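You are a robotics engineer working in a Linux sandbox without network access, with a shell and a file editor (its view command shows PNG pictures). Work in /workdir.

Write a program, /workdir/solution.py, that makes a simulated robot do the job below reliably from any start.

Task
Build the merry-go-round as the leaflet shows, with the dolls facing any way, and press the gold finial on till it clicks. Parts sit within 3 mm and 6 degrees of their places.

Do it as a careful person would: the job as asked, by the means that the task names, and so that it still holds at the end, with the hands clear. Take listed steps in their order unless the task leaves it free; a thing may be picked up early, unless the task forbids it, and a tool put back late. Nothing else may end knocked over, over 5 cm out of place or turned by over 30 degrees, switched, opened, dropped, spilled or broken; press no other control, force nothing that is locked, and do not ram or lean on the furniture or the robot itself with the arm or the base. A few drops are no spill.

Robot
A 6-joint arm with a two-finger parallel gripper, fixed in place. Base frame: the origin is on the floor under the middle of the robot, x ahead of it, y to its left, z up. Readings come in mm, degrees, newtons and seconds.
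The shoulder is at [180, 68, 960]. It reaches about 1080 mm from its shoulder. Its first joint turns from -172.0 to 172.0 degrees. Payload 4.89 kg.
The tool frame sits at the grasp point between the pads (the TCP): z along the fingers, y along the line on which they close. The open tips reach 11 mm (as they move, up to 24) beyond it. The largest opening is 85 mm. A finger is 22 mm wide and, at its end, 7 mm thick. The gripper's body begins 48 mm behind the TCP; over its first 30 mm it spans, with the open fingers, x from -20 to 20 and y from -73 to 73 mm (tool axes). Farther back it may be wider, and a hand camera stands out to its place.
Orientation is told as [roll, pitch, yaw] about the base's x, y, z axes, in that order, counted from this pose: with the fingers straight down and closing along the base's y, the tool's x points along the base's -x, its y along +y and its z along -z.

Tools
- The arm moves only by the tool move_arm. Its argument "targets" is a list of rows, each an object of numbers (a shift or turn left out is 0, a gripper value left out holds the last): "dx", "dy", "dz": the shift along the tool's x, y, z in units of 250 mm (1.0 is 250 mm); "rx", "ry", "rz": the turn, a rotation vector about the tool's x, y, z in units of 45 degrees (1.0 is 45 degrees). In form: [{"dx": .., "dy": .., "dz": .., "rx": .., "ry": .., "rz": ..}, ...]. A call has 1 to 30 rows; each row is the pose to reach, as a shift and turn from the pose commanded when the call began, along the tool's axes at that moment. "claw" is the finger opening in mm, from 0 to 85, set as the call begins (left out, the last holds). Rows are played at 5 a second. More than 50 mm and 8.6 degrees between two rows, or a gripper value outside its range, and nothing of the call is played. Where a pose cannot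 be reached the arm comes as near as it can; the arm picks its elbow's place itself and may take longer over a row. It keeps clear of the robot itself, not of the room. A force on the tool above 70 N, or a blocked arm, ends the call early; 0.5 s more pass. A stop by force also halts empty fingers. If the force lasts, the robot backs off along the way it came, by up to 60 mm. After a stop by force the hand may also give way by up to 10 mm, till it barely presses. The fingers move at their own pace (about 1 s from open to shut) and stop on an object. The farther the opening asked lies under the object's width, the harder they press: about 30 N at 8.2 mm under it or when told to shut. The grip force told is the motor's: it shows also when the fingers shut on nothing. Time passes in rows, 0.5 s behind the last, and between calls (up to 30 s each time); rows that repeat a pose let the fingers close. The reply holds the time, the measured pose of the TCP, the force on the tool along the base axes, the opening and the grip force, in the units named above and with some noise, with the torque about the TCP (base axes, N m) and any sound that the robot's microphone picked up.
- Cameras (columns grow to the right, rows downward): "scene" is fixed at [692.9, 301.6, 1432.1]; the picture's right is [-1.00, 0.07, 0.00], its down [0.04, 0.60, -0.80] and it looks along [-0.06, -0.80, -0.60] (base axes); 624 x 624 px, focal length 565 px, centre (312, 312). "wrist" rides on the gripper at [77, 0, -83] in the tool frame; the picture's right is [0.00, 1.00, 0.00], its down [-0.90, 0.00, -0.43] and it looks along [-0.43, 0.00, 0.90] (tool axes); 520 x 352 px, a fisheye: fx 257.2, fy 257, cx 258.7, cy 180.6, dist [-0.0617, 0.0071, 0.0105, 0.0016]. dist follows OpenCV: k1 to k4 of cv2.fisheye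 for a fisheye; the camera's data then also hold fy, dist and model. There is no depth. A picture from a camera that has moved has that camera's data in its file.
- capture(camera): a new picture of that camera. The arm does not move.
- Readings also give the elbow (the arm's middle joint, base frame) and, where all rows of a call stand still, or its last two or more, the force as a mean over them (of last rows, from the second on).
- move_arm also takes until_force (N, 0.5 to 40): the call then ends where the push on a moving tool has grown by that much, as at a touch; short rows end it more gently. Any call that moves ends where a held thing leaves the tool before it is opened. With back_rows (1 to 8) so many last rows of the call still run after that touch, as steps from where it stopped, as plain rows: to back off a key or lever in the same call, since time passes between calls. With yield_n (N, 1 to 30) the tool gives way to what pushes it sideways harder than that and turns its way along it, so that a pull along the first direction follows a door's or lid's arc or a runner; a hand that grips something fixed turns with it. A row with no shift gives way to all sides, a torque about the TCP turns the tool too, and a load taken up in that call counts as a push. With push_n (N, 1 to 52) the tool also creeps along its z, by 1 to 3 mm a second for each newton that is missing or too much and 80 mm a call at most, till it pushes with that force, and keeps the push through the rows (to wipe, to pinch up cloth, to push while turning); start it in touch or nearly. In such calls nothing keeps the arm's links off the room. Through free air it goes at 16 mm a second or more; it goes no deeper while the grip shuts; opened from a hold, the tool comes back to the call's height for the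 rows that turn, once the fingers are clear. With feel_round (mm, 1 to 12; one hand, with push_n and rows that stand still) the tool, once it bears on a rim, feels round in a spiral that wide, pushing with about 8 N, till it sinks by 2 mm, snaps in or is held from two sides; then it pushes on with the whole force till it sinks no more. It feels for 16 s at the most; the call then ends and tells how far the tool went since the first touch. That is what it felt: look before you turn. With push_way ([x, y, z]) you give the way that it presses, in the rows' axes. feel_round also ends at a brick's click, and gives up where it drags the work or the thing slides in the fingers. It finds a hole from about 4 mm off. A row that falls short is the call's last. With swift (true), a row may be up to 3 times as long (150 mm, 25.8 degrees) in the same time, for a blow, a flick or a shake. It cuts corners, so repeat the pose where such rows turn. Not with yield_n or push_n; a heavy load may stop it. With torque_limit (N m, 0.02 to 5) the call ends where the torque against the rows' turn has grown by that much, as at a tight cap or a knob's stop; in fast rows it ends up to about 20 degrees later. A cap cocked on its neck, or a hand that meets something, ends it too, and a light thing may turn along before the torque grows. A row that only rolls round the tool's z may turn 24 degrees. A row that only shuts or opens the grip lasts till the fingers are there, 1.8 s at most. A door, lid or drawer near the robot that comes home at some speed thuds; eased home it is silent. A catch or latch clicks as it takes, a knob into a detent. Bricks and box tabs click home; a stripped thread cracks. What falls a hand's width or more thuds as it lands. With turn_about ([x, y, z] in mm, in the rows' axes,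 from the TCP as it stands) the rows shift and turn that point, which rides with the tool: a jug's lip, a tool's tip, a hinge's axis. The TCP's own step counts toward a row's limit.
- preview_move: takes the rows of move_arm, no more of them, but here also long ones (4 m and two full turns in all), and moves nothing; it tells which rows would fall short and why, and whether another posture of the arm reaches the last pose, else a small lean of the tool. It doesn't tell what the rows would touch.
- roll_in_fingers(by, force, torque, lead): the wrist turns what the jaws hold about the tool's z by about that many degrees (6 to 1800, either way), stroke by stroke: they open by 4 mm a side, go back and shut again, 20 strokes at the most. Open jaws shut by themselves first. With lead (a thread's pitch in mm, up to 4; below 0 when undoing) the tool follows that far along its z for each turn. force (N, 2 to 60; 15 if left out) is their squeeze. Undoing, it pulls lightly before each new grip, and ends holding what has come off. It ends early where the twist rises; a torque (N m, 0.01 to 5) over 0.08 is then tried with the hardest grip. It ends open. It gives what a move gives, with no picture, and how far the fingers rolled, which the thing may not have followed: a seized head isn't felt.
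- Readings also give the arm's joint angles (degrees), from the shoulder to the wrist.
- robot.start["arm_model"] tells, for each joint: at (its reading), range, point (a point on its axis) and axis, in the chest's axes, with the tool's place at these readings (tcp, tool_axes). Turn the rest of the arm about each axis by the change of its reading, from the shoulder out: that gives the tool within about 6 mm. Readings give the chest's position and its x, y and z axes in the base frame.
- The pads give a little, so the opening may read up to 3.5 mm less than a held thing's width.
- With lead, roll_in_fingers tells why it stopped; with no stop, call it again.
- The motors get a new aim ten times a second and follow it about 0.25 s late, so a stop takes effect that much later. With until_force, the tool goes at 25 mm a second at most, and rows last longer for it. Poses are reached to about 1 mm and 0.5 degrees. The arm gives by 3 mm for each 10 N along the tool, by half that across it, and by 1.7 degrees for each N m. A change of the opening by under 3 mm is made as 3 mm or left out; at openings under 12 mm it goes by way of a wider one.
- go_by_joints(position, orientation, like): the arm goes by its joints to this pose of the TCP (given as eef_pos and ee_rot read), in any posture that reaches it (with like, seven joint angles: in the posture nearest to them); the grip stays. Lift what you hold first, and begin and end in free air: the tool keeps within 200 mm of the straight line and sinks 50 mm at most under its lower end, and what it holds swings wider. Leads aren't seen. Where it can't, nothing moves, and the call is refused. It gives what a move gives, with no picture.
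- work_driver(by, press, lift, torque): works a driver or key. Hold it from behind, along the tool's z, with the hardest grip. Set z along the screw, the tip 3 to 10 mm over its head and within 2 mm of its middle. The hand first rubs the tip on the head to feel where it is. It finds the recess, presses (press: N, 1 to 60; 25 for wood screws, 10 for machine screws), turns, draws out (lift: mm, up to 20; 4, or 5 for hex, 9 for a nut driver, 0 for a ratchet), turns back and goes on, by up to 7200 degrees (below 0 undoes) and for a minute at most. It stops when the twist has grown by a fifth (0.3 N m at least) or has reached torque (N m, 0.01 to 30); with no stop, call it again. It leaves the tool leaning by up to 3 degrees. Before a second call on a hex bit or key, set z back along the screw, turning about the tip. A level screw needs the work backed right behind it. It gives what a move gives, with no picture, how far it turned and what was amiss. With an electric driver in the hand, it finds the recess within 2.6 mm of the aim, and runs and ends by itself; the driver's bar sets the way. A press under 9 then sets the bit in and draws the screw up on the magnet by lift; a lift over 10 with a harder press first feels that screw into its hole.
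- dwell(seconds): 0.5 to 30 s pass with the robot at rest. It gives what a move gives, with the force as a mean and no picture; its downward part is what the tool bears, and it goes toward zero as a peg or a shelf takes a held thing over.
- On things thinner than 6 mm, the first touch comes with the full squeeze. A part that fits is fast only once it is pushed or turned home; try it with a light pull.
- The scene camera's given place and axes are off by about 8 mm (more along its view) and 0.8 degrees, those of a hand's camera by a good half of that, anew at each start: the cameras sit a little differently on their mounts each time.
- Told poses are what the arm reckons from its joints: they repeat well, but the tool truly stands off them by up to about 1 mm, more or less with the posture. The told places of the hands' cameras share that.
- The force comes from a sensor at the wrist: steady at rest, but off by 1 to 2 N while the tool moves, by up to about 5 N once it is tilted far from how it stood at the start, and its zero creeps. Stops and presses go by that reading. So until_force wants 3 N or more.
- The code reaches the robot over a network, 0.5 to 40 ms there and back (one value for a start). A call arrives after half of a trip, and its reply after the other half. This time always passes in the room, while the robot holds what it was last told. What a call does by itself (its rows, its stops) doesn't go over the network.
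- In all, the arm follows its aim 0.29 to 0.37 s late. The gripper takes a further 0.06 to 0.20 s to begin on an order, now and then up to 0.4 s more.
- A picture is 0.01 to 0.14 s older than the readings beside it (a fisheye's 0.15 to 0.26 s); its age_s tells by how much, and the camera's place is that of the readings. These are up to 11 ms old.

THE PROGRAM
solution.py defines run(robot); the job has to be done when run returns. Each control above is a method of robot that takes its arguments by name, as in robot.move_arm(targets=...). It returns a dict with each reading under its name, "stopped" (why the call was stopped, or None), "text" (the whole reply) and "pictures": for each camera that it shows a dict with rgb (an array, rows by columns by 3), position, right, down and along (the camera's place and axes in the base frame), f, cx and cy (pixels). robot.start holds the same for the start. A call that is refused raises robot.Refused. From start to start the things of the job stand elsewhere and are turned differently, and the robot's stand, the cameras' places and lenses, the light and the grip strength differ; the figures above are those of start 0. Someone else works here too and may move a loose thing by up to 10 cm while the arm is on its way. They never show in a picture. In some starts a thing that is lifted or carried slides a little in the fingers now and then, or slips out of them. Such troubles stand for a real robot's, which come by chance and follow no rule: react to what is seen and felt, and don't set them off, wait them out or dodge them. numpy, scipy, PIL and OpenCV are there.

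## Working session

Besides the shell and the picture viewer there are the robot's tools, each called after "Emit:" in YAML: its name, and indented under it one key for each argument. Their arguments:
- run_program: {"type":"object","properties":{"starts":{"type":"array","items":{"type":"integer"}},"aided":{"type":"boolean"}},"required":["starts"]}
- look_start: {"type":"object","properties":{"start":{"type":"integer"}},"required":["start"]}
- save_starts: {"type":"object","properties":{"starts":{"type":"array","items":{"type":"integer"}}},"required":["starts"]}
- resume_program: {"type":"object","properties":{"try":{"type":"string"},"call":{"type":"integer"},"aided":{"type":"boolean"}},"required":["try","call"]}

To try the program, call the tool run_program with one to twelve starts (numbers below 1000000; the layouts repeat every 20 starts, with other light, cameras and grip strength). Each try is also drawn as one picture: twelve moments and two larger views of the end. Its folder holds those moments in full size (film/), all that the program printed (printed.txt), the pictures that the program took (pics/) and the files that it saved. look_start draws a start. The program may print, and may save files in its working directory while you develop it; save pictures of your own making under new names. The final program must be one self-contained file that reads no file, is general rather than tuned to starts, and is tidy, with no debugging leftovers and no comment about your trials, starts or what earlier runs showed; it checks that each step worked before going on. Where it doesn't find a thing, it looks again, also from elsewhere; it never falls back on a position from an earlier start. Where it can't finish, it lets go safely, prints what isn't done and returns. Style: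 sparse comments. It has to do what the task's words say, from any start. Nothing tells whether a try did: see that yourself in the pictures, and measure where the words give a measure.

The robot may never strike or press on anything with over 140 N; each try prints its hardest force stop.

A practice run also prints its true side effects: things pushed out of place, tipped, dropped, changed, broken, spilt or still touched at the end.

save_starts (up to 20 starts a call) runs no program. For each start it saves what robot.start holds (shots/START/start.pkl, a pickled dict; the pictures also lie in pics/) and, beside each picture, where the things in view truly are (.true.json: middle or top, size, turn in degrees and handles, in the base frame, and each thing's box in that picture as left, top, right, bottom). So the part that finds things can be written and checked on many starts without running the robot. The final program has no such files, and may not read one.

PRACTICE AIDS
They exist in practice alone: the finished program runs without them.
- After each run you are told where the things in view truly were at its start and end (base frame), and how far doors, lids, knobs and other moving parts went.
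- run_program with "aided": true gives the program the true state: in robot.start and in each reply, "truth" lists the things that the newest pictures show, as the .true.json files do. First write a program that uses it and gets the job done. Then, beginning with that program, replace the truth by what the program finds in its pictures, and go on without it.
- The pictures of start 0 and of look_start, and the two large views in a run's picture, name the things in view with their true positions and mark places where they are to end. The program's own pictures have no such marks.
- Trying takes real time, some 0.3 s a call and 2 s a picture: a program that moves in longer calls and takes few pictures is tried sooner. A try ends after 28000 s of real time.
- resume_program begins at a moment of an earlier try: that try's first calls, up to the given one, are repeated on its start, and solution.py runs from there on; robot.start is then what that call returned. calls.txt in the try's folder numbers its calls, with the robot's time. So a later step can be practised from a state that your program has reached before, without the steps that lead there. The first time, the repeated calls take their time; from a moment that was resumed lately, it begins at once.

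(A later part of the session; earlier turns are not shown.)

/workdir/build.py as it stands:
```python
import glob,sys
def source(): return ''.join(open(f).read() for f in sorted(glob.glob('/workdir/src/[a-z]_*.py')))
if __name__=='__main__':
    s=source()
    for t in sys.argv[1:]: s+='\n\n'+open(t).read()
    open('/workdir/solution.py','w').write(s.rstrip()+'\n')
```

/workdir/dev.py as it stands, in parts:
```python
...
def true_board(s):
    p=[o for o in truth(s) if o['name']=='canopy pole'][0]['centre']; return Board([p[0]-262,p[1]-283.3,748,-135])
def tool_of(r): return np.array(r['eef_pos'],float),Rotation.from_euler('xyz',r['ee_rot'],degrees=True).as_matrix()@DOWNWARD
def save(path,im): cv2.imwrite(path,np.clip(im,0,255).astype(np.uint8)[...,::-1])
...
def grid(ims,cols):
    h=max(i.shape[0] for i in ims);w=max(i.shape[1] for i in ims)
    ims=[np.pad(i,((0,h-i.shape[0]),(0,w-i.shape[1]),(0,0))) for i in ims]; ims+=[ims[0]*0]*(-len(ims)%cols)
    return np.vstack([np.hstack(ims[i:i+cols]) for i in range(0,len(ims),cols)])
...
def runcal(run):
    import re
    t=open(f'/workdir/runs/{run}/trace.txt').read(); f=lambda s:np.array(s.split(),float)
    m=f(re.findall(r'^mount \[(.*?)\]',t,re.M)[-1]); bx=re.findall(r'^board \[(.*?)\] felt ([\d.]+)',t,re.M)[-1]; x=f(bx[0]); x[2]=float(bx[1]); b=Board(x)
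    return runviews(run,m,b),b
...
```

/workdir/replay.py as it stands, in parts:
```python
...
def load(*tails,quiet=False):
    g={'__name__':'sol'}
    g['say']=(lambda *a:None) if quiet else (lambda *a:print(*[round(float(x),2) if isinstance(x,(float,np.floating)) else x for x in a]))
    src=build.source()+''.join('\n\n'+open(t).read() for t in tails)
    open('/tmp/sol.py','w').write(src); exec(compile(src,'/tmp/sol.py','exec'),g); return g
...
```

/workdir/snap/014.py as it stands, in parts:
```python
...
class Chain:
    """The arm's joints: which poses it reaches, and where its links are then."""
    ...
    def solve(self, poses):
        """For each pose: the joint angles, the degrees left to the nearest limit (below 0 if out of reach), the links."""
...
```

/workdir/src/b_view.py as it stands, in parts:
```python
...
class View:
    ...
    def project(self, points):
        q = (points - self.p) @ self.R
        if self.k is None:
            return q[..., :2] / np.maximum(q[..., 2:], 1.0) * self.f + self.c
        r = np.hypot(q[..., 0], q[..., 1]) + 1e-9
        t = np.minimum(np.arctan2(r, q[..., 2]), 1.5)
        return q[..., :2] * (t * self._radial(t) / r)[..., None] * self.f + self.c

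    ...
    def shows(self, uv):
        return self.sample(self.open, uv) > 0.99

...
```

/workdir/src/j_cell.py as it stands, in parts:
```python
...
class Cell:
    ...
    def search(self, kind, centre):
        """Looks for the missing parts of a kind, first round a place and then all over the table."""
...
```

```bash
cd /workdir; grep -n "=====" runs/014_start37/trace.txt | tail -4; awk '/kind=.canopy/{f=1} f' runs/014_start37/trace.txt | grep -v "stock" | cut -c1-250 | head -60; echo; grep -h "^held" runs/014_start3[247]/trace.txt | awk '{print}' | cut -c1-200 | head -12
```

```text
588:===== Seat(kind='canopy', foot=107, entry=178.0, drop=0.0, radius=0.0, angle=0.0) 395
732:===== Seat(kind='canopy', foot=107, entry=178.0, drop=0.0, radius=0.0, angle=0.0) 485
767:===== Seat(kind='collar', foot=157, entry=178.0, drop=0.0, radius=0.0, angle=0.0) 511
807:===== Seat(kind='finial', foot=167, entry=178.0, drop=7, radius=0.0, angle=0.0) 538
===== Seat(kind='canopy', foot=107, entry=178.0, drop=0.0, radius=0.0, angle=0.0) 395
  #396 t691.8 n7 {'claw': 85} [491.4, -710.5, 935.7] [-0.1, 0.5, -96.4] F [0.5, 0.0, 0.1] g 85.3 0.0    
  #397 t693.3 n4  [491.6, -710.4, 882.1] [-0.2, 0.4, -96.4] F [0.0, -0.3, 0.4] g 85.3 0.1  MF[0.35, -0.42, 0.26]  
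  #398 capture
pick canopy upright [ 491.72 -712.44  748.17] s 0.91 cost 4.78 foot[-2.   0.  61.6] lean0.0 s0.91
  #399 t695.0 n3 {'claw': np.int64(50)} [491.4, -710.4, 881.4] [-0.2, 0.4, -96.9] F [0.0, -0.1, 0.7] g 50.3 0.0  MF[0.29, -0.16, 0.7]  
  #400 t698.8 n16 {'until_force': 8} [492.6, -710.2, 809.8] [-0.2, 0.4, -96.9] F [0.3, 0.0, 1.0] g 50.3 0.1    
  #401 t700.9 n1 {'claw': 23.0} [491.4, -710.0, 809.7] [0.0, -0.1, -96.9] F [-0.3, 0.1, 1.0] g 30.9 36.5  MF[0.15, -0.05, 1.02]  
  #402 t701.8 n1  [491.4, -710.0, 809.7] [0.0, -0.1, -96.9] F [0.2, -0.1, 1.1] g 30.9 37.3  MF[0.16, 0.03, 1.23]  
  #403 t704.0 n8  [491.8, -710.5, 882.4] [0.0, 0.0, -96.9] F [0.5, -0.4, -1.5] g 30.9 37.5    
  #404 capture
held foot[-2.1 -0.  61.9] lean-0.2 s0.91 | firm foot[-2.1 -0.3 61.9] lean-0.2 s0.78 | slid foot[-2.1 -0.2 62. ] lean-0.3 s0.78 | true ('[-0.  -0.6 -0.3]', 0)
  #405 t706.4 n4  [493.0, -710.2, 1007.7] [0.0, 0.0, -96.9] F [0.6, -0.5, -1.7] g 30.9 37.3    
  #406 t708.2 n6  [637.3, -543.3, 1007.6] [-0.3, -0.2, -91.2] F [-0.1, -0.7, -1.6] g 30.9 37.6    
  #407 t709.5 n3  [637.4, -543.0, 1002.4] [-0.2, -0.2, -91.2] F [0.3, -0.3, -1.0] g 30.9 37.1  MF[0.42, -0.26, -0.92]  
  #408 capture
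held foot[-2.1 -0.  61.9] lean-0.2 s0.91 | firm foot[-1.8 -0.2 63. ] lean1.6 s0.55 | slid foot[-2.1 -0.2 66.9] lean-0.5 s0.72 | true ('[ 0.6 -1.1  4.6]', 0)
  #409 t710.7 n2  [636.2, -544.8, 997.4] [0.1, 1.6, -91.1] F [0.9, -0.1, -1.2] g 30.9 37.6    
  #410 t711.7 n2  [635.1, -545.0, 995.1] [0.1, 1.6, -91.1] F [0.2, 0.2, -0.9] g 30.9 37.8    
  #411 t712.8 n2  [636.0, -545.2, 994.6] [0.1, 1.6, -91.1] F [0.5, -0.2, -1.0] g 30.9 37.5    
  #412 t713.8 n2  [635.8, -544.2, 992.7] [-0.1, 2.1, -90.6] F [0.2, 0.0, -0.8] g 30.9 37.1    
  #413 t714.9 n2  [635.8, -544.1, 992.2] [0.1, 1.6, -91.1] F [0.5, -0.1, -0.6] g 30.9 37.0    
  lined [  0.29   0.58 181.22] [0.07 0.12 0.  ]
  #414 t719.5 n20 {'until_force': 4} [635.7, -544.3, 966.3] [0.1, 1.7, -91.1] F [0.8, 0.0, -0.9] g 30.9 37.8    
  #415 t721.8 n8 {'until_force': 10, 'yield_n': 2.5} [635.7, -543.3, 929.3] [0.0, 1.5, -91.1] F [2.9, 2.0, 1.0] g 30.9 37.0    
  #416 t724.0 n11 {'until_force': 5} [635.8, -543.6, 921.8] [-0.1, 1.5, -91.1] F [1.1, 1.0, 1.3] g 30.9 37.4 stopped in row 9: TOUCH   
  sunk [  0.06   0.98 110.82] misses 0
  #417 t725.3 n3  [635.6, -544.0, 928.8] [-0.2, 1.8, -91.1] F [2.2, 2.1, -2.6] g 30.9 37.5    
  #418 t726.4 n2  [636.1, -543.9, 930.1] [-0.2, 1.7, -91.1] F [0.3, 2.5, -2.3] g 30.9 37.1    
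  #419 t727.4 n2  [635.7, -543.8, 929.8] [0.0, 1.6, -91.1] F [2.8, 1.4, -0.7] g 30.9 37.6    
  lined [  0.01  -0.09 118.82] [0.07 0.02 0.  ]
  #420 t728.2 n1 {'until_force': 10, 'yield_n': 2.5} [635.6, -543.9, 927.8] [0.1, 1.7, -91.0] F [2.2, 3.3, -0.1] g 30.9 37.7    
  #421 t730.2 n10 {'until_force': 5} [635.5, -543.7, 922.0] [0.0, 1.5, -91.1] F [0.9, 0.8, 1.0] g 30.9 37.1 stopped in row 7: TOUCH   
  sunk [ -0.19  -0.1  111.02] misses 1
  #422 t731.5 n3  [636.1, -543.9, 929.6] [-0.1, 1.8, -91.1] F [0.3, 2.7, -2.1] g 30.9 37.8    
  #423 t732.5 n2  [636.1, -543.9, 929.7] [-0.1, 1.8, -91.1] F [0.3, 2.5, -2.2] g 30.9 37.7    
  #424 t733.6 n2  [636.4, -543.9, 929.5] [-0.1, 1.7, -91.1] F [-2.3, 2.7, -0.2] g 30.9 37.4    
  #425 t734.7 n2  [636.0, -543.9, 926.8] [0.4, 1.5, -91.1] F [-1.0, 0.5, -0.7] g 30.9 37.2    
  #426 t735.7 n2  [636.6, -543.6, 926.2] [-0.2, 1.4, -91.1] F [-2.9, 2.6, 0.7] g 30.9 37.4    
  lined [  0.69  -0.11 115.22] [ 0.27 -0.18  0.  ]
  #427 t737.6 n9 {'until_force': 5} [636.3, -543.6, 921.7] [-0.1, 1.3, -91.1] F [-0.2, 0.1, 0.7] g 30.9 37.1 stopped in row 7: TOUCH   
  sunk [  0.5   -0.22 110.72] misses 2
  #428 t738.8 n3  [636.1, -543.8, 930.4] [0.2, 1.9, -91.1] F [0.5, -0.4, -1.4] g 30.9 37.2    
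  #429 t739.9 n2  [635.8, -543.8, 929.9] [0.0, 1.8, -90.5] F [3.1, 1.0, -0.7] g 30.9 37.2    
  #430 t740.9 n2  [635.3, -544.1, 927.8] [0.1, 1.8, -91.0] F [2.2, 1.7, 0.0] g 30.9 37.1    
  #431 t742.0 n2  [635.3, -543.6, 927.2] [0.3, 1.7, -91.0] F [3.5, 0.0, 0.3] g 30.9 36.9    
  #432 t743.0 n2  [635.4, -543.9, 925.5] [0.0, 1.7, -91.4] F [4.4, 0.6, -0.5] g 30.9 37.2    
  lined [ -0.29  -0.09 114.52] [-0.03  0.03  0.  ]
  #433 t744.7 n9 {'until_force': 5} [635.1, -543.5, 922.1] [0.2, 1.6, -91.4] F [3.3, 0.6, -1.6] g 30.9 37.9 stopped in row 6: TOUCH   
  sunk [ -0.37   0.2  111.12] misses 3
  #434 t745.9 n3  [635.5, -543.4, 930.6] [-0.3, 1.7, -90.8] F [3.6, -0.1, -2.8] g 30.9 37.3    
  #435 t747.0 n2  [635.8, -543.3, 930.0] [-0.3, 1.6, -91.3] F [2.2, -1.9, -1.1] g 30.9 37.3    
  #436 t748.0 n2  [635.7, -543.4, 928.6] [-0.3, 1.6, -90.8] F [0.7, -0.2, -1.1] g 30.9 37.2    
  #437 t749.1 n2  [635.7, -543.5, 927.1] [0.2, 1.8, -91.3] F [0.5, -0.4, -1.1] g 30.9 37.1    
  #438 t750.1 n2  [636.1, -543.0, 927.0] [-0.3, 1.3, -90.8] F [-0.4, -2.9, -0.6] g 30.9 37.6    
  lined [  0.08   0.39 116.02] [ 0.37 -0.28  0.  ]
  #439 t752.0 n10 {'until_force': 5} [636.1, -542.9, 921.8] [-0.2, 1.5, -90.8] F [-0.1, -0.7, 1.0] g 30.9 37.3 stopped in row 7: TOUCH   
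  sunk [  0.19   0.71 110.82] misses 4
  #440 t753.3 n3  [635.3, -543.9, 929.9] [0.1, 1.8, -91.3] F [1.1, 0.7, -2.1] g 30.9 37.0    
  #441 t754.3 n2  [635.4, -543.9, 929.8] [-0.1, 1.9, -90.8] F [1.1, 3.2, -0.7] g 30.9 37.8    

held foot[11.5  0.  23.9] lean-40.0 s0.73 | firm foot[10.8  0.1 24.1] lean-40.3 s0.79 | slid foot[ 9.6  0.  25.9] lean-40.5 s0.77 | true ('[0.1 0.9 1. ]', 0)
held foot[11.5  0.  23.9] lean-40.0 s0.73 | firm foot[11.3  0.3 23.9] lean-40.1 s0.72 | slid foot[11.9  0.1 23.1] lean-40.6 s0.70 | true ('[1.4 0.7 0.4]', 1)
held foot[-25.3   0.   33.5] lean50.1 s0.82 | firm foot[-25.7   0.4  33.6] lean50.3 s0.72 | slid foot[-26.2   0.3  34.3] lean49.8 s0.73 | true ('[ 0.6 -0.6 -0.1]', 0)
held foot[-25.3   0.   33.5] lean50.1 s0.82 | firm foot[-25.7   0.4  33.5] lean50.2 s0.66 | slid foot[-26.2   0.3  34.3] lean49.8 s0.67 | true ('[ 1.4 -0.9 -0.1]', 1)
held foot[-35.2   0.   31.6] lean63.7 s0.87 | firm foot[-36.    0.8  30.5] lean64.8 s0.76 | slid foot[-36.    0.1  30.6] lean64.8 s0.70 | true ('[ 0.2  0.9 -0.1]', 90)
held foot[-35.2   0.   31.6] lean63.7 s0.87 | firm foot[-35.5   0.7  30.8] lean64.2 s0.76 | slid foot[-35.    0.2  30. ] lean64.3 s0.73 | true ('[ 1.4  0.1 -0.3]', 179)
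held foot[-2.9  0.  31.9] lean0.2 s0.81 | firm foot[-3.4  0.7 31.7] lean0.2 s0.76 | slid foot[-2.9  0.3 31.1] lean0.1 s0.69 | true ('[-0.4  0.7 -0.7]', 0)
held foot[-2.9  0.  31.9] lean0.2 s0.81 | firm foot[-3.3  0.4 31.8] lean0.0 s0.46 | slid foot[-2.2  0.1 31.8] lean-2.2 s0.46 | true ('[-0.6  0.2 -0.6]', 0)
held foot[-3.   0.  31.1] lean-0.2 s0.68 | firm foot[-3.6  0.5 30.4] lean0.8 s0.69 | slid foot[-2.9  0.2 29.7] lean1.0 s0.63 | true ('[-0.9  0.7 -1.3]', 19)
held foot[-3.   0.  31.1] lean-0.2 s0.68 | firm foot[-3.8  0.4 30.7] lean0.8 s0.74 | slid foot[-4.   0.3 30.9] lean1.0 s0.71 | true ('[ 0.   0.9 -0.2]', 1)
held foot[-3.2  0.  31. ] lean0.1 s0.79 | firm foot[-3.   0.7 31. ] lean0.1 s0.68 | slid foot[-4.1  0.3 32.4] lean0.0 s0.62 | true ('[-0.2  1.1  0.2]', 0)
held foot[-3.2  0.  31. ] lean0.1 s0.79 | firm foot[-3.1  0.6 30.9] lean0.1 s0.71 | slid foot[-2.5  0.3 30.1] lean0.2 s0.65 | true ('[ 0.2  0.1 -0.3]', 0)
```

```bash
cd /workdir; cat > t_held.py <<'E'
import re,glob,sys,numpy as np
f=lambda s:np.array(s.split(),float)
for run in sorted(glob.glob(f'runs/{sys.argv[1]}_start*')):
    kind=None;n=0
    for l in open(run+'/trace.txt'):
        if l.startswith('pick'): kind=l[5:l.index('[')]
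        m=re.match(r'  #(\d+)',l)
        if m: n=m.group(1)
        if l.startswith('held'):
            g=re.findall(r'foot\[(.*?)\] lean(\S+) s(\S+)',l); t=re.search(r"true \('\[(.*?)\]'",l)
            p=[f(x[0]) for x in g]; le=[float(x[1]) for x in g]; s=[float(x[2]) for x in g]
            d=np.linalg.norm(p[2]-p[0]); tr=f(t.group(1)) if t else None
            if s[2]>s[1]+0.05 or (tr is not None and np.linalg.norm(tr)>2.7) or s[1]<0.35:
                print(run[10:],n,kind,'firm',s[1],'slid',s[2],'d',(p[2]-p[0]).round(1),'dlean',round(le[2]-le[0],1),'lean',le[0],'true',tr)
E
./py t_held.py 014; grep -c "^held" runs/014*/trace.txt; cat ds.py
```

```text
tart22 28 ring upright  firm 0.66 slid 0.48 d [-5.6  0.1 15.3] dlean -9.2 lean -40.0 true [-2.1 -0.6  1.7]
tart22 102 column upright  firm 0.63 slid 0.83 d [ 2.3 -0.1  4.7] dlean -5.1 lean 51.9 true [ 0.6 -1.1 -0.4]
tart22 152 red tub leaning  firm 0.71 slid 0.84 d [-2.2  0.1  3.3] dlean 1.4 lean -0.2 true [ 0.  -1.1 -0.5]
tart22 172 blue tub upright  firm 0.73 slid 0.84 d [-2.6  0.   2.8] dlean 0.6 lean -0.1 true [-0.5 -0.7 -0.9]
tart22 176 blue tub upright  firm 0.7 slid 0.8 d [-2.3  0.   2.6] dlean 0.4 lean -0.1 true [-0.6 -1.2 -0.2]
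tart22 200 blue tub upright  firm 0.64 slid 0.75 d [-2.8  0.   3.8] dlean 0.1 lean -0.3 true [-0.2 -0.9 -0.4]
tart22 310 pole upright  firm 0.2 slid 0.39 d [-1.7 -0.1  1.8] dlean 5.7 lean 15.2 true [ 1.3 -0.  -0.6]
tart22 314 pole upright  firm 0.35 slid 0.35 d [ 0.2  0.  -0.4] dlean 0.0 lean 20.9 true [-1.1  0.2 -2.9]
tart22 334 pole upright  firm 0.27 slid 0.3 d [-0.1 -0.1 -0.8] dlean -0.6 lean 15.0 true [ 1.5  0.3 -1. ]
tart22 365 pole upright  firm 0.33 slid 0.33 d [-0.5  0.  -0.5] dlean 0.1 lean 15.0 true [-0.8 -0.  -1.6]
tart23 28 ring leaning  firm 0.65 slid 0.73 d [-1.4 -0.1  1.4] dlean 6.8 lean 54.0 true [0.  0.4 2.1]
tart23 31 ring leaning  firm 0.64 slid 0.78 d [-4.   0.   6.1] dlean 4.2 lean 54.0 true [0.3 0.6 2.2]
tart23 141 red tub upright  firm 0.69 slid 0.75 d [-1.5  0.2  3. ] dlean 0.7 lean 0.2 true [ 0.5  0.9 -0.2]
tart23 159 blue tub upright  firm 0.7 slid 0.79 d [-2.1  0.2  2.9] dlean 0.4 lean -0.1 true [0.4 0.9 0. ]
tart23 163 blue tub upright  firm 0.7 slid 0.76 d [-1.9  0.2  2.6] dlean 0.3 lean -0.1 true [-0.3  0.1 -0.3]
tart23 183 blue tub upright  firm 0.69 slid 0.78 d [-2.5  0.2  3. ] dlean 1.0 lean -0.0 true [-0.3  0.5 -0.2]
tart23 187 blue tub upright  firm 0.65 slid 0.74 d [-2.1  0.2  2.6] dlean 0.2 lean -0.0 true [0.3 0.7 0.2]
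tart23 293 pole upright  firm 0.2 slid 0.19 d [-0.5  0.1  0.6] dlean 0.4 lean 15.2 true [ 0.6 -0.3 -0.5]
tart23 297 pole upright  firm 0.2 slid 0.2 d [-0.6  0.1  0.9] dlean 0.5 lean 15.2 true [ 1.   0.2 -0.4]
tart23 317 pole upright  firm 0.27 slid 0.21 d [-0.9  0.1  0.3] dlean 0.7 lean 15.1 true [-0.2  0.5 -0.8]
tart23 321 pole upright  firm 0.27 slid 0.32 d [-0.7  0.1  0.5] dlean -0.3 lean 15.1 true [-0.2  0.6 -0.1]
tart23 365 pole upright  firm 0.32 slid 0.37 d [-0.1  0.   0. ] dlean 0.7 lean 15.2 true [0.3 0.8 0.4]
tart23 369 pole upright  firm 0.26 slid 0.31 d [-0.5  0.1  0.6] dlean 0.3 lean 15.2 true [0.1 0.8 0.3]
tart23 422 collar upright  firm 0.57 slid 0.63 d [ 1.1  0.1 -1.4] dlean -11.3 lean 0.3 true None
tart29 28 ring leaning  firm 0.79 slid 0.77 d [-1.8  0.2  1.2] dlean -1.5 lean 54.1 true [-1.2  0.3  2.9]
tart29 31 ring leaning  firm 0.66 slid 0.73 d [-3.   0.2  3.4] dlean 4.4 lean 54.1 true [-0.5 -0.3  2.2]
tart29 102 column upright  firm 0.65 slid 0.84 d [ 1.4 -0.2  4.6] dlean -4.7 lean 51.9 true [ 0.5 -1.   0.7]
tart29 135 red tub upright  firm 0.67 slid 0.82 d [-3.   0.2  3.7] dlean 0.8 lean 0.2 true [-0.6 -0.3  0.5]
tart29 139 red tub upright  firm 0.52 slid 0.63 d [-2.6  0.2  3.6] dlean 0.0 lean 0.2 true [ 0.1 -0.6  0.7]
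tart29 185 blue tub upright  firm 0.65 slid 0.72 d [ 0.3  0.3 -2.5] dlean 0.5 lean -0.4 true [ 0.7 -0.3 -0.4]
tart29 206 blue tub upright  firm 0.64 slid 0.76 d [-1.9  0.1  3.1] dlean 0.6 lean 0.1 true [-0.3  0.  -0.1]
tart29 343 green doll lying  firm 0.49 slid 0.63 d [ 0.1 -0.3  9.8] dlean -6.2 lean 57.9 true [ 0.9 -1.1 -0.9]
tart29 347 green doll lying  firm 0.5 slid 0.72 d [ 4.4 -0.6  4.2] dlean -8.0 lean 57.9 true [ 0.9 -0.1 -1.5]
tart29 368 pole upright  firm 0.46 slid 0.52 d [-2.3 -0.   2.5] dlean -0.7 lean 15.3 true [-0.3  0.8 -0. ]
tart29 384 pole upright  firm 0.18 slid 0.2 d [-1.7  0.1  1.5] dlean 1.2 lean 15.2 true [ 1.4 -0.2  0.9]
tart29 404 pole upright  firm 0.19 slid 0.2 d [-1.7  0.1  1.3] dlean 1.2 lean 15.2 true [ 0.5 -0.3  0.2]
tart29 518 collar upright  firm 0.43 slid 0.59 d [ 3.2  0.  -4.9] dlean -15.9 lean -0.1 true None
tart32 375 pole upright  firm 0.28 slid 0.3 d [ 1.5  0.4 -3. ] dlean -1.6 lean 14.7 true [0.7 1.8 0.4]
tart32 425 pole upright  firm 0.17 slid 0.42 d [-1.7  0.8  1. ] dlean 4.9 lean 15.2 true [-0.3  0.6 -0.5]
tart32 427 pole upright  firm 0.41 slid 0.39 d [0.  0.1 0. ] dlean 0.1 lean 20.1 true [-2.2  1.1 -2.3]
tart34 175 red tub leaning  firm 0.5 slid 0.67 d [-2.3 -0.5 10.8] dlean -13.5 lean 64.3 true [ 1.3 -0.2  1.2]
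tart34 340 pole upright  firm 0.19 slid 0.19 d [0.6 0.1 0. ] dlean -0.3 lean 15.1 true [ 1.1 -0.6  1. ]
tart34 344 pole upright  firm 0.19 slid 0.3 d [0.1 0.1 0.7] dlean 1.5 lean 15.1 true [ 1.5 -0.4  1.1]
tart34 493 collar upright  firm 0.5 slid 0.58 d [ 1.8  0.1 -3.8] dlean -14.5 lean -0.1 true None
tart36 339 pole upright  firm 0.19 slid 0.35 d [ 0.   0.2 -0.4] dlean 2.5 lean 15.1 true [0.7 0.1 0.5]
tart36 384 pole upright  firm 0.39 slid 0.46 d [-0.1  0.1 -0.6] dlean 0.6 lean 14.7 true [-0.2  0.9 -0.5]
tart37 28 ring upright  firm 0.68 slid 0.75 d [ 1.8 -0.2 -0.7] dlean -5.9 lean 53.8 true [ 0.9 -1.3  1.6]
tart37 84 column upright  firm 0.11 slid 0.73 d [-2.3  0.2  4.3] dlean -8.4 lean 57.8 true [-2.2 -0.9  1.7]
tart37 138 red tub leaning  firm 0.67 slid 0.73 d [ 0.7 -0.1  2.1] dlean -5.9 lean 14.7 true [ 0.3 -1.4  1.5]
tart37 142 red tub leaning  firm 0.52 slid 0.58 d [-9.3  0.1  7.9] dlean 7.7 lean 14.7 true [0.3 0.5 0.1]
tart37 190 blue tub upright  firm 0.61 slid 0.74 d [-2.  -0.1  2.8] dlean -0.4 lean -0.2 true [ 0.9  0.1 -0.2]
tart37 348 pole upright  firm 0.27 slid 0.33 d [-1.8 -0.1  0.8] dlean 0.9 lean 14.8 true [-0.4 -0.8 -0.7]
tart37 352 pole upright  firm 0.29 slid 0.4 d [-1.7 -0.4  0.9] dlean 3.2 lean 14.8 true [ 0.2 -0.1  0. ]
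tart37 377 pole upright  firm 0.33 slid 0.33 d [-0.4 -0.1  0.7] dlean -0.4 lean 15.1 true [ 0.1 -1.2 -0.6]
tart37 408 canopy upright  firm 0.55 slid 0.72 d [ 0.  -0.2  5. ] dlean -0.3 lean -0.2 true [ 0.6 -1.1  4.6]
tart37 519 collar upright  firm 0.53 slid 0.66 d [-4.8  0.   6.2] dlean -4.7 lean -0.5 true None
tart37 522 collar upright  firm 0.44 slid 0.58 d [-0.2  0.   0.1] dlean -11.4 lean -0.5 true None
runs/014_start22/trace.txt:36
runs/014_start23/trace.txt:36
runs/014_start26/trace.txt:0
runs/014_start29/trace.txt:41
runs/014_start32/trace.txt:31
runs/014_start34/trace.txt:38
runs/014_start36/trace.txt:38
runs/014_start37/trace.txt:39
"""dataset of in-hand views: replays recorded tries with a source snapshot and stores (kind, held prior, view, truth)"""
import sys,pickle,replay,build,numpy as np,os,re
def collect(run,src):
    g={'__name__':'sol','say':lambda *a:None}
    exec(compile(src,'/tmp/sol.py','exec'),g)
    out=[]; H=g['Handler']; old=H.sight_held
    def spy(self,view,*a,**k):
        h=self.held; out.append(dict(run=run,n=self.robot.n,kind=h.kind,p=h.p.copy(),R=h.R.copy(),truth=self.robot.truth,mount=self.mount,board=self.board.x,tool=view.tool,gap=view.gap,grey=view.grey,
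            pic=self.robot.log[self.robot.n][2]['pictures']['wrist'],built=[(b.kind,b.p,b.R,b.sunk) for b in self.built],first=sys._getframe(1).f_code.co_name=='grasp'))
        return old(self,view,*a,**k)
    H.sight_held=spy
    try: g['run'](replay.Replay(run,None,False))
    except BaseException as e: print(run,repr(e)[:100])
    return out
if __name__=='__main__':
    for run in sys.argv[2:]:
        src=open(sys.argv[1]).read().split('import pickle as _pickle')[0]
        pickle.dump(collect(run,src),open(f'runs/{run}/held.pkl','wb'))
```

```bash
cd /workdir; cat py; (./py ds.py snap/014.py 014_start22 014_start29 014_start36 014_start32 > /tmp/ds1.log 2>&1 &) ; (./py ds.py snap/014.py 014_start23 014_start34 014_start37 > /tmp/ds2.log 2>&1 &); cat > /tmp/t.py <<'E'
from dev import *
import replay
for s in (22,23,26,29,32,34,36,37):
    L=pickle.load(open(f'runs/014_start{s}/replies.pkl','rb')); st=L[0][2]
    c=Chain(st); print(s,st['eef_pos'],st['ee_rot'],st['joint angles'],c.solve([tool_of(st)])[:2])
for s in range(20):
    st=pickle.load(open(f'shots/{s}/start.pkl','rb')); c=Chain(st); print(s,st['eef_pos'],st['ee_rot'],c.solve([tool_of(st)])[1], true_board(s).centre)
E
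./py /tmp/t.py
```

```text
#!/bin/bash
cd /workdir; PYTHONPATH=/workdir:$PYTHONPATH OMP_NUM_THREADS=1 OPENBLAS_NUM_THREADS=1 python3 "$@"
22 [82.5, -583.8, 1086.2] [0.0, 0.0, 0.0] [-101.1, 10.8, 0.0, 86.4, 97.2, 90.0, -101.0] (array([[-101.06,   10.8 ,   86.42,   97.22,   90.  , -101.06]]), array([2.94]))
23 [438.3, -218.2, 1078.2] [-0.1, 0.1, 0.0] [-47.7, -9.7, 0.0, 108.3, 98.6, 90.2, -47.7] (array([[-47.77,  -9.74, 108.33,  98.6 ,  90.14, -47.77]]), array([47.67]))
26 [63.3, -450.0, 1066.7] [0.0, 0.0, 0.0] [-106.9, -7.5, 0.0, 108.2, 100.7, 90.0, -106.9] (array([[-106.9 ,   -7.54,  108.2 ,  100.67,   90.  , -106.89]]), array([-2.9]))
29 [423.8, -271.7, 1077.3] [0.0, 0.0, 0.0] [-53.9, -7.2, 0.0, 106.4, 99.2, 90.0, -53.9] (array([[-53.93,  -7.17, 106.32,  99.15,  90.  , -53.93]]), array([49.68]))
32 [404.5, -295.9, 1057.9] [0.0, -0.1, 0.0] [-57.9, -6.7, 0.0, 108.8, 102.2, 90.0, -57.9] (array([[-57.85,  -6.71, 108.81, 102.16,  89.92, -57.85]]), array([46.15]))
34 [307.7, -399.4, 1008.8] [0.0, -0.1, -0.2] [-74.8, -2.5, 0.0, 112.4, 110.0, 89.9, -74.7] (array([[-74.79,  -2.45, 112.37, 109.96,  89.9 , -74.6 ]]), array([29.21]))
36 [556.3, -71.3, 1101.3] [0.0, 0.0, 0.0] [-23.7, -0.9, 0.0, 97.0, 96.1, 90.0, -23.7] (array([[-23.68,  -0.88,  96.99,  96.11,  90.  , -23.68]]), array([53.]))
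37 [455.9, -372.7, 1051.0] [0.1, 0.0, 0.0] [-57.6, 6.1, 0.0, 97.0, 103.1, 90.0, -57.5] (array([[-57.58,   6.2 ,  96.99, 103.1 ,  89.94, -57.57]]), array([46.42]))
0 [354.7, -246.5, 1091.2] [-0.1, 0.0, 0.0] [38.02] [ 640.  -478.3  748. ]
1 [54.2, -531.8, 1035.8] [0.0, 0.0, -0.2] [-1.21] [ 498.  -478.3  748. ]
2 [96.7, -439.6, 1037.4] [0.1, 0.0, -0.1] [1.11] [ 463.  -513.3  748. ]
3 [326.8, -529.1, 1043.5] [0.0, 0.0, 0.0] [27.68] [ 463.  -371.3  748. ]
4 [453.8, -372.3, 1057.6] [0.0, 0.0, 0.0] [46.28] [ 533.  -513.3  748. ]
5 [105.3, -594.7, 1021.0] [0.0, 0.0, -0.1] [5.38] [ 569.  -548.3  748. ]
6 [597.5, -90.6, 1075.8] [0.0, 0.0, -0.1] [53.] [ 533.  -442.3  748. ]
7 [239.0, -500.9, 1099.5] [0.0, 0.0, 0.0] [19.07] [ 640.  -407.3  748. ]
8 [431.6, -33.5, 1022.1] [-0.1, -0.1, 0.0] [33.18] [ 569.  -478.3  748. ]
9 [505.5, -149.8, 1038.4] [-0.1, 0.0, -0.1] [46.9] [ 498.  -477.3  748. ]
10 [275.2, -581.5, 1039.8] [0.0, 0.0, 0.0] [21.82] [ 640.  -477.3  748. ]
11 [444.4, -174.9, 1017.9] [0.0, 0.0, 0.0] [38.5] [ 498.  -407.3  748. ]
12 [384.1, -262.4, 1072.8] [0.0, 0.0, 0.0] [44.61] [ 463.  -442.3  748. ]
13 [102.3, -550.0, 993.2] [0.0, 0.0, 0.0] [4.35] [ 498.  -478.3  748. ]
14 [186.6, -439.6, 999.7] [-0.1, 0.0, 0.0] [13.04] [ 640.  -477.3  748. ]
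15 [104.5, -472.2, 1004.6] [0.0, 0.0, 0.0] [2.98] [ 498.  -407.3  748. ]
16 [497.1, -91.9, 1066.7] [0.1, 0.0, 0.0] [47.41] [ 463.  -371.3  748. ]
17 [19.7, -493.0, 1061.4] [0.0, 0.0, 0.0] [-6.4] [ 604.  -513.3  748. ]
18 [341.7, -283.3, 1058.0] [0.0, 0.0, 0.0] [39.24] [ 463.  -513.3  748. ]
19 [409.8, -144.3, 1062.6] [-0.1, 0.0, 0.0] [36.09] [ 498.  -407.3  748. ]
```

```bash
cd /workdir; grep -h "sits column\|pick column" runs/014_start*/trace.txt | cut -c1-150; cat > /tmp/t.py <<'E'
import pickle
L=pickle.load(open('runs/014_start23/replies.pkl','rb')); last=None
for n,(nm,k,r) in enumerate(L):
    if isinstance(r,dict):
        for t in r.get('truth') or []:
            if 'column' in t['name']:
                cur=(round(t['yaw']/2),round(t['tilt']/3),round(t['centre'][2]/20))
                if cur!=last: print(n,t['centre'],t['yaw'],t['tilt'],r.get('ee_rot'),r.get('finger_gap'))
                last=cur
E
./py /tmp/t.py; awk '/kind=.column/{f=1} /kind=.red tub/{f=0} f' runs/014_start23/trace.txt | grep -v "stock" | cut -c1-220 | head -50
```

```text
pick column upright [ 219.39 -790.3   747.56] s 0.86 cost 17.98 foot[-25.6  -0.   24.3] lean52.0 s0.86
sits column 0.0 s 0.78 off [ 0.11  0.06 -0.42] tilt 0.79 turn 1.5
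sits column 0.0 s 0.68 off [-0.2  -0.16  0.39] tilt 0.64 turn 0.0
pick column upright [ 100.7  -641.57  739.93] s 0.84 cost 46.25 foot[19.9 -0.  31.7] lean-40.0 s0.84
sits column 0.0 s 0.78 off [-0.26 -0.32 -0.33] tilt 0.7 turn 14.0
sits column 0.0 s 0.65 off [-0.17  0.26 -0.08] tilt 0.17 turn 13.5
pick column upright [ 217.64 -674.75  748.43] s 0.78 cost 19.44 foot[-25.6  -0.   24.3] lean52.0 s0.78
sits column 0.0 s 0.79 off [0.09 1.29 0.12] tilt 1.4 turn -0.0
sits column 0.0 s 0.65 off [-0.15  0.21  0.52] tilt 0.6 turn -0.0
sits column 0.0 s 0.76 off [-0.37 -0.05  0.45] tilt 0.31 turn -0.5
pick column lying [   9.8  -689.12  753.51] s 0.87 cost 27.07 foot[-34.7  -0.   30.6] lean64.0 s0.87
sits column 0.0 s 0.7 off [ 1.61  0.84 -0.11] tilt 6.35 turn 0.6
sits column 0.0 s 0.71 off [-0.44 -0.31  0.39] tilt 0.03 turn 1.0
sits column 0.0 s 0.64 off [-0.41 -0.45 -0.51] tilt 0.29 turn 0.5
sits column 0.0 s 0.72 off [0.14 0.   0.5 ] tilt 0.17 turn 0.0
pick column lying [ 314.36 -860.44  753.7 ] s 0.89 cost 25.9 foot[-34.7  -0.   30.6] lean64.0 s0.89
sits column 0.0 s 0.55 off [-0.16 -0.02 -0.33] tilt 0.19 turn -0.5
sits column 0.0 s 0.59 off [-0.46 -0.    0.03] tilt 0.9 turn -0.0
sits column 0.0 s 0.7 off [-0.08 -0.39 -0.15] tilt 0.38 turn -0.5
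pick column lying [ 115.58 -720.62  753.77] s 0.89 cost 9.1 foot[-25.6  -0.   30. ] lean58.0 s0.89
sits column 0.0 s 0.59 off [ 0.9   1.21 -0.08] tilt 3.76 turn 0.95
sits column 0.0 s 0.37 off [-0.46  1.31  1.64] tilt 0.85 turn 0.51
pick column upright [ 199.28 -715.22  748.09] s 0.84 cost 14.61 foot[-27.6   0.   19.5] lean58.0 s0.84
sits column 0.0 s 0.8 off [ 0.35  0.03 -0.49] tilt 0.17 turn -0.5
sits column 0.0 s 0.57 off [ 0.24 -0.14 -0.65] tilt 1.29 turn -0.01
sits column 0.0 s 0.53 off [ 0.11  0.08 -0.17] tilt 1.27 turn -0.5
sits column 0.0 s 0.68 off [-0.3   0.01 -0.24] tilt 0.47 turn -0.5
0 [100.0, -641.0, 768.0] -39.0 0 [-0.1, 0.1, 0.0] 85.2
79 [101.0, -641.0, 769.0] -38.0 0 [0.0, -40.1, -111.4] 28.8
81 [101.0, -641.0, 840.0] -38.0 0 [0.0, -40.1, -111.4] 28.8
83 [101.0, -641.0, 858.0] -38.0 0 [0.0, -40.1, -111.4] 28.8
84 [494.0, -402.0, 969.0] -2.0 0 [-0.5, -40.0, -74.9] 28.8
86 [495.0, -403.0, 963.0] -1.0 0 [-0.1, -40.0, -74.4] 28.8
91 [495.0, -404.0, 942.0] -1.0 0 [-0.4, -40.3, -74.3] 28.8
92 [495.0, -403.0, 951.0] -1.0 0 [-0.2, -39.9, -74.4] 28.8
93 [495.0, -404.0, 949.0] -1.0 0 [-0.3, -39.8, -74.4] 28.8
94 [495.0, -404.0, 948.0] -2.0 0 [-0.4, -40.3, -74.8] 28.8
95 [495.0, -403.0, 946.0] -1.0 0 [-0.4, -40.3, -74.3] 28.8
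98 [495.0, -404.0, 845.0] -1.0 0 [-0.2, -40.1, -74.4] 28.8
169 [495.0, -404.0, 835.0] -2.0 0 [0.0, -0.2, 175.3] 40.0
327 [495.0, -404.0, 835.0] -1.0 0 [-0.1, 15.4, -85.3] 10.0
===== Seat(kind='column', foot=58, entry=178.0, drop=0.0, radius=0.0, angle=0.0) 74
  #75 t174.7 n16 {'claw': 85} [98.7, -632.7, 848.9] [0.1, -40.1, -84.0] F [2.0, 0.8, 0.3] g 84.8 0.1  MF[1.37, 0.35, 0.81]  
  #76 capture
pick column upright [ 100.7  -641.57  739.93] s 0.84 cost 46.25 foot[19.9 -0.  31.7] lean-40.0 s0.84
  #77 t177.6 n7 {'claw': np.int64(40)} [100.9, -634.7, 848.7] [0.0, -40.1, -111.4] F [0.2, -0.5, 0.4] g 40.0 0.1  MF[-0.01, -0.27, 0.59]  
  #78 t181.5 n16 {'until_force': 8} [102.7, -637.0, 777.3] [0.0, -40.1, -111.4] F [0.5, 0.0, 1.3] g 40.0 0.1    
  #79 t183.7 n1 {'claw': 21.0} [102.7, -637.0, 777.3] [0.0, -40.1, -111.4] F [0.4, -0.1, 1.1] g 28.8 42.5  MF[0.51, -0.03, 1.1]  
  #80 t184.7 n1  [102.7, -637.0, 777.3] [0.0, -40.1, -111.4] F [0.5, -0.1, 1.0] g 28.8 42.1  MF[0.52, -0.03, 1.08]  
  #81 t187.0 n8  [102.7, -636.7, 848.6] [0.0, -40.1, -111.4] F [0.6, -0.5, -0.1] g 28.8 43.0    
  #82 capture
held foot[19.7  0.  32.2] lean-40.2 s0.84 | firm foot[19.   0.7 32.4] lean-40.1 s0.75 | slid foot[18.8  0.8 31.4] lean-37.6 s0.76 | true ('[ 0.   0.6 -0.7]', 0)
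  #83 t188.4 n1  [102.6, -637.1, 866.6] [0.0, -40.1, -111.4] F [0.4, 0.0, 0.0] g 28.8 42.7    
  #84 t191.9 n14  [492.9, -398.0, 978.0] [-0.5, -40.0, -74.9] F [2.2, 0.5, -0.6] g 28.8 42.6  MF[2.59, 0.95, -0.25]  
  #85 capture
held foot[19.7  0.  32.2] lean-40.2 s0.84 | firm foot[19.1  0.7 32.4] lean-40.1 s0.69 | slid foot[18.3  0.7 32.3] lean-37.5 s0.70 | true ('[ 1.1 -0.4 -1. ]', 0)
toy deck [ 495.4  -404.    773.36] turn -134.46 s 0.79 moved 0.22 | true [([495.0, -404.0, 790.0], -135.0, 0)]
  #86 t193.6 n3  [493.4, -399.0, 971.3] [-0.1, -40.0, -74.4] F [1.9, 1.0, -0.4] g 28.8 42.7    
  #87 t194.7 n2  [493.5, -399.1, 969.5] [-0.1, -40.0, -74.4] F [1.6, 1.0, -0.2] g 28.8 43.3    
  #88 t195.9 n2  [493.3, -398.0, 968.6] [-0.3, -40.5, -74.3] F [1.8, 0.9, -0.3] g 28.8 42.7    
  #89 t197.0 n2  [493.5, -399.0, 967.8] [-0.1, -40.0, -74.5] F [2.1, 1.1, 0.0] g 28.8 43.1    
  #90 t198.2 n2  [493.4, -399.4, 965.7] [-0.1, -40.0, -74.4] F [1.7, 0.9, 0.1] g 28.8 42.7    
  lined [  0.04  -0.59 180.43] [-0.14  0.11  0.  ]
  #91 t201.7 n19 {'until_force': 4} [493.9, -399.5, 950.1] [-0.4, -40.3, -74.3] F [3.0, 0.1, -0.4] g 28.8 42.8 stopped in row 15: TOUCH   
  sunk [  0.44  -0.92 164.86] misses 0
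  #92 t203.1 n3  [493.8, -398.9, 959.8] [-0.2, -39.9, -74.4] F [1.9, 0.5, -0.4] g 28.8 42.6    
  #93 t204.2 n2  [493.7, -399.8, 958.0] [-0.3, -39.8, -74.4] F [2.2, 0.8, 0.1] g 28.8 43.0    
  #94 t205.3 n2  [493.9, -399.8, 956.5] [-0.4, -40.3, -74.8] F [2.2, 0.5, 0.0] g 28.8 42.4    
  #95 t206.5 n2  [493.8, -399.1, 955.1] [-0.4, -40.3, -74.3] F [1.8, 0.7, 0.1] g 28.8 42.2    
  #96 t207.6 n2  [493.7, -399.1, 954.0] [-0.4, -40.3, -74.3] F [1.9, 0.9, -0.2] g 28.8 43.2    
  lined [ -0.2    0.4  168.76] [ 0.21 -0.03  0.  ]
  #97 t210.4 n10 {'until_force': 4} [494.0, -399.9, 941.6] [-0.2, -39.9, -74.4] F [1.8, 0.8, 0.7] g 28.8 42.4    
  #98 t214.7 n18 {'until_force': 10, 'yield_n': 2.5} [493.5, -399.4, 853.4] [-0.2, -40.1, -74.4] F [2.5, -1.9, 1.4] g 28.8 42.4    
  #99 t217.4 n11 {'until_force': 5} [493.8, -399.7, 843.4] [-0.2, -40.0, -74.4] F [2.1, 0.5, 1.2] g 28.8 42.8 stopped in row 11: TOUCH   
  sunk [-0.05  0.02 58.13] misses 1
  #100 t218.6 n1 {'claw': 37.0} [493.8, -399.7, 843.4] [-0.2, -40.0, -74.4] F [1.9, 1.1, 0.5] g 36.8 0.1  MF[1.91, 0.99, 0.59]  
  #101 t219.5 n1  [493.8, -399.7, 843.4] [-0.2, -40.0, -74.4] F [2.1, 1.3, 0.5] g 36.8 0.1  MF[1.89, 1.14, 0.45]  
  #102 t222.3 n10  [493.9, -399.4, 982.6] [-0.2, -39.9, -74.4] F [2.0, 0.9, -0.6] g 36.8 0.1    
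  #103 t224.0 n1 {'claw': 85.0} [493.9, -399.4, 982.7] [-0.2, -39.9, -74.4] F [2.0, 0.9, -0.6] g 84.8 0.0  MF[2.13, 0.85, -0.58]  
  #104 t225.0 n1  [494.0, -399.4, 982.7] [-0.2, -39.9, -74.4] F [2.3, 1.1, -0.6] g 84.8 0.0  MF[2.1, 0.85, -0.59]  
  #105 capture
toy deck [ 495.42 -403.72  773.37] turn -134.45 s 0.83 moved 0.28 | true [([495.0, -404.0, 790.0], -135.0, 0)]
sits column 0.0 s 0.78 off [-0.26 -0.32 -0.33] tilt 0.7 turn 14.0
```

```bash
cd /workdir; grep -n -B12 "found yellow doll lying" runs/014_start32/trace.txt | grep "capture\|found" | head -20; cat > /tmp/t.py <<'E'
from dev import *
V,b=runcal('014_start32')
ims=[]
for p,ns in (((367.37,-212.55,758),None),((381.66,-204.13,758),None),((46.99,-520.24,758),None)):
    p=np.array(p)
    vs=sorted([(np.linalg.norm(v.p-p),n) for n,v in V.items() if n>440 and v.shows(v.project(p[None]))[0]])[:2]
    for d,n in vs:
        v=V[n]; uv=v.project(p[None])[0]; im=v.rgb.astype(np.uint8).copy(); cv2.circle(im,tuple(uv.astype(int).tolist()),25,(255,0,255),1); ims.append(im)
save('v/a.png',grid(ims,3))
E
./py /tmp/t.py
```

```text
727-  #496 capture
729-  #498 capture
733-  #500 capture
735-  #502 capture
736:   found yellow doll lying [ 367.37 -212.55  750.42] 0.44
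1203-  #880 capture
1205-  #882 capture
1209-  #884 capture
1211-  #886 capture
1213:   found yellow doll lying [ 381.66 -204.13  750.62] 0.48
2191-  #1666 capture
2195-  #1668 capture
2197-  #1670 capture
2200-  #1672 capture
2202-  #1674 capture
2203:   found yellow doll lying [  46.99 -520.24  750.84] 0.42
```

View /workdir/v/a.png

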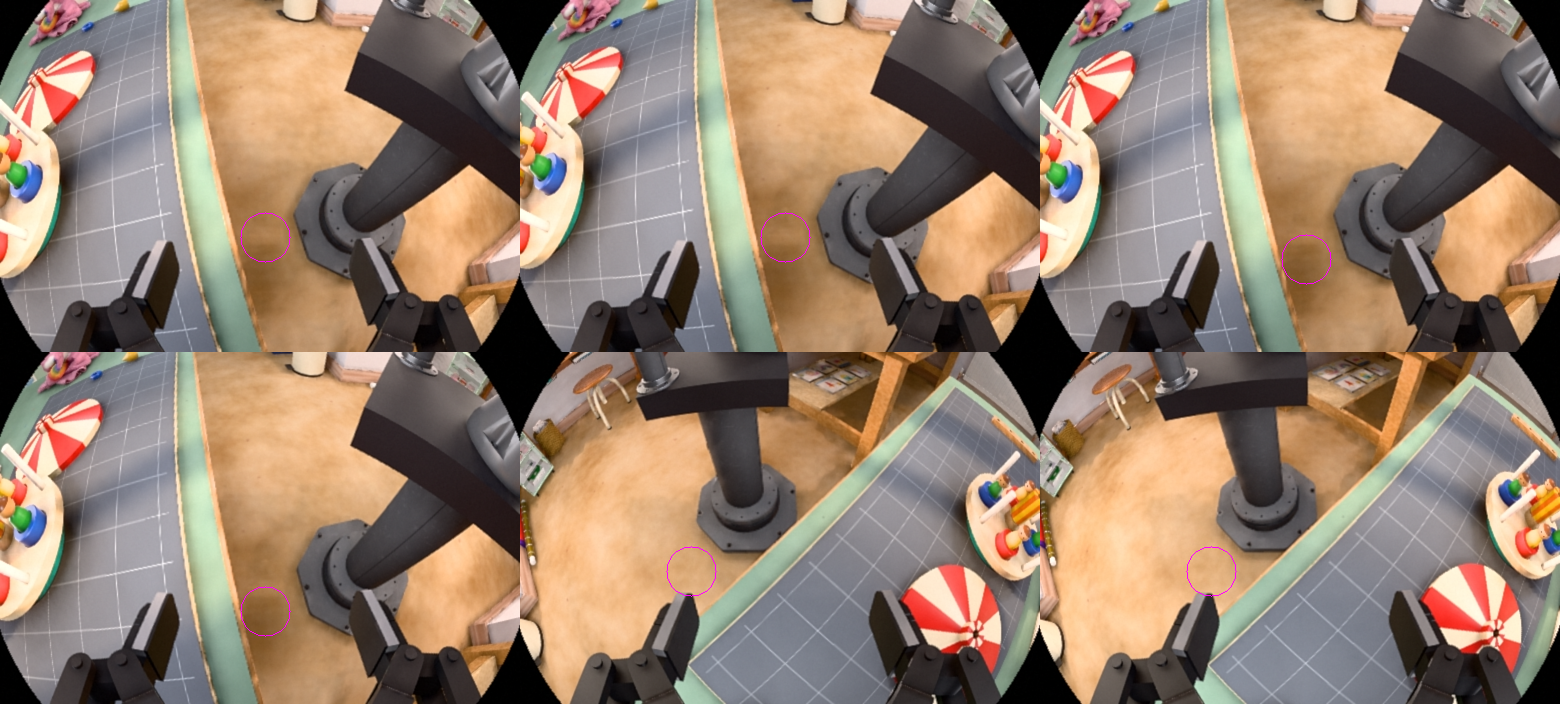

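```bash
cd /workdir; grep -n "found\|TROUBLE" runs/012*/trace.txt runs/014*/trace.txt | grep -v start32 | cut -c1-170; cat /tmp/ds1.log /tmp/ds2.log; ls runs/014*/held.pkl; cat > /tmp/t.py <<'E'
import re,glob,numpy as np
f=lambda s:np.array(s.split(),float)
for run in sorted(glob.glob('runs/01[24]_start*')):
    for l in open(run+'/trace.txt'):
        m=re.match(r'   stock (.*?) \[(.*?)\] -> \[(.*?)\] (\S+)',l)
        if m and (float(m.group(4))<0.3 or np.linalg.norm(f(m.group(2))-f(m.group(3)))>8) and 'start32' not in run: print(run[5:],l.strip()[:120])
E
./py /tmp/t.py | head -40
```

```text
runs/012_start0/trace.txt:52:TROUBLE ring it met nothing where its seat should be
runs/012_start0/trace.txt:525:TROUBLE green doll it sits askew in the fingers
runs/012_start1/trace.txt:103:TROUBLE ring it met nothing where its seat should be
runs/012_start1/trace.txt:210:TROUBLE column the arm refused a move: row 1 steps farther than a row can; nothing moved
runs/012_start1/trace.txt:537:TROUBLE green doll it sits askew in the fingers
runs/014_start22/trace.txt:202:   found red tub leaning [ 855.32 -278.75  743.74] 0.81
runs/014_start29/trace.txt:177:TROUBLE red tub a move was stopped in row 4: the held thing left the tool; the commanded pose is now the measured one
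runs/014_start29/trace.txt:182:   found red tub upright [ 583.03 -242.4   748.36] 0.84
runs/014_start29/trace.txt:449:TROUBLE green doll a move was stopped in row 8: the held thing left the tool; the commanded pose is now the measured one
runs/014_start29/trace.txt:461:   found green doll lying [ 390.42 -551.43  761.  ] 0.68
runs/014_start29/trace.txt:551:TROUBLE pole a move was stopped in row 8: the held thing left the tool; the commanded pose is now the measured one
runs/014_start29/trace.txt:554:   found pole lying [ 639.29 -333.28  756.57] 0.86
runs/014_start34/trace.txt:555:TROUBLE pole a move was stopped in row 7: the held thing left the tool; the commanded pose is now the measured one
runs/014_start34/trace.txt:558:   found pole lying [ 752.49 -404.06  758.5 ] 0.84
runs/014_start36/trace.txt:566:TROUBLE pole a move was stopped in row 5: the held thing left the tool; the commanded pose is now the measured one
runs/014_start36/trace.txt:569:   found pole lying [ 754.63 -217.13  752.49] 0.88
runs/014_start37/trace.txt:681:TROUBLE canopy it does not go home
runs/014_start22/held.pkl
runs/014_start23/held.pkl
014_start22 stock red tub [ 835.16 -284.87  763.06] -> [ 841.95 -282.37  757.68] 0.4
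```

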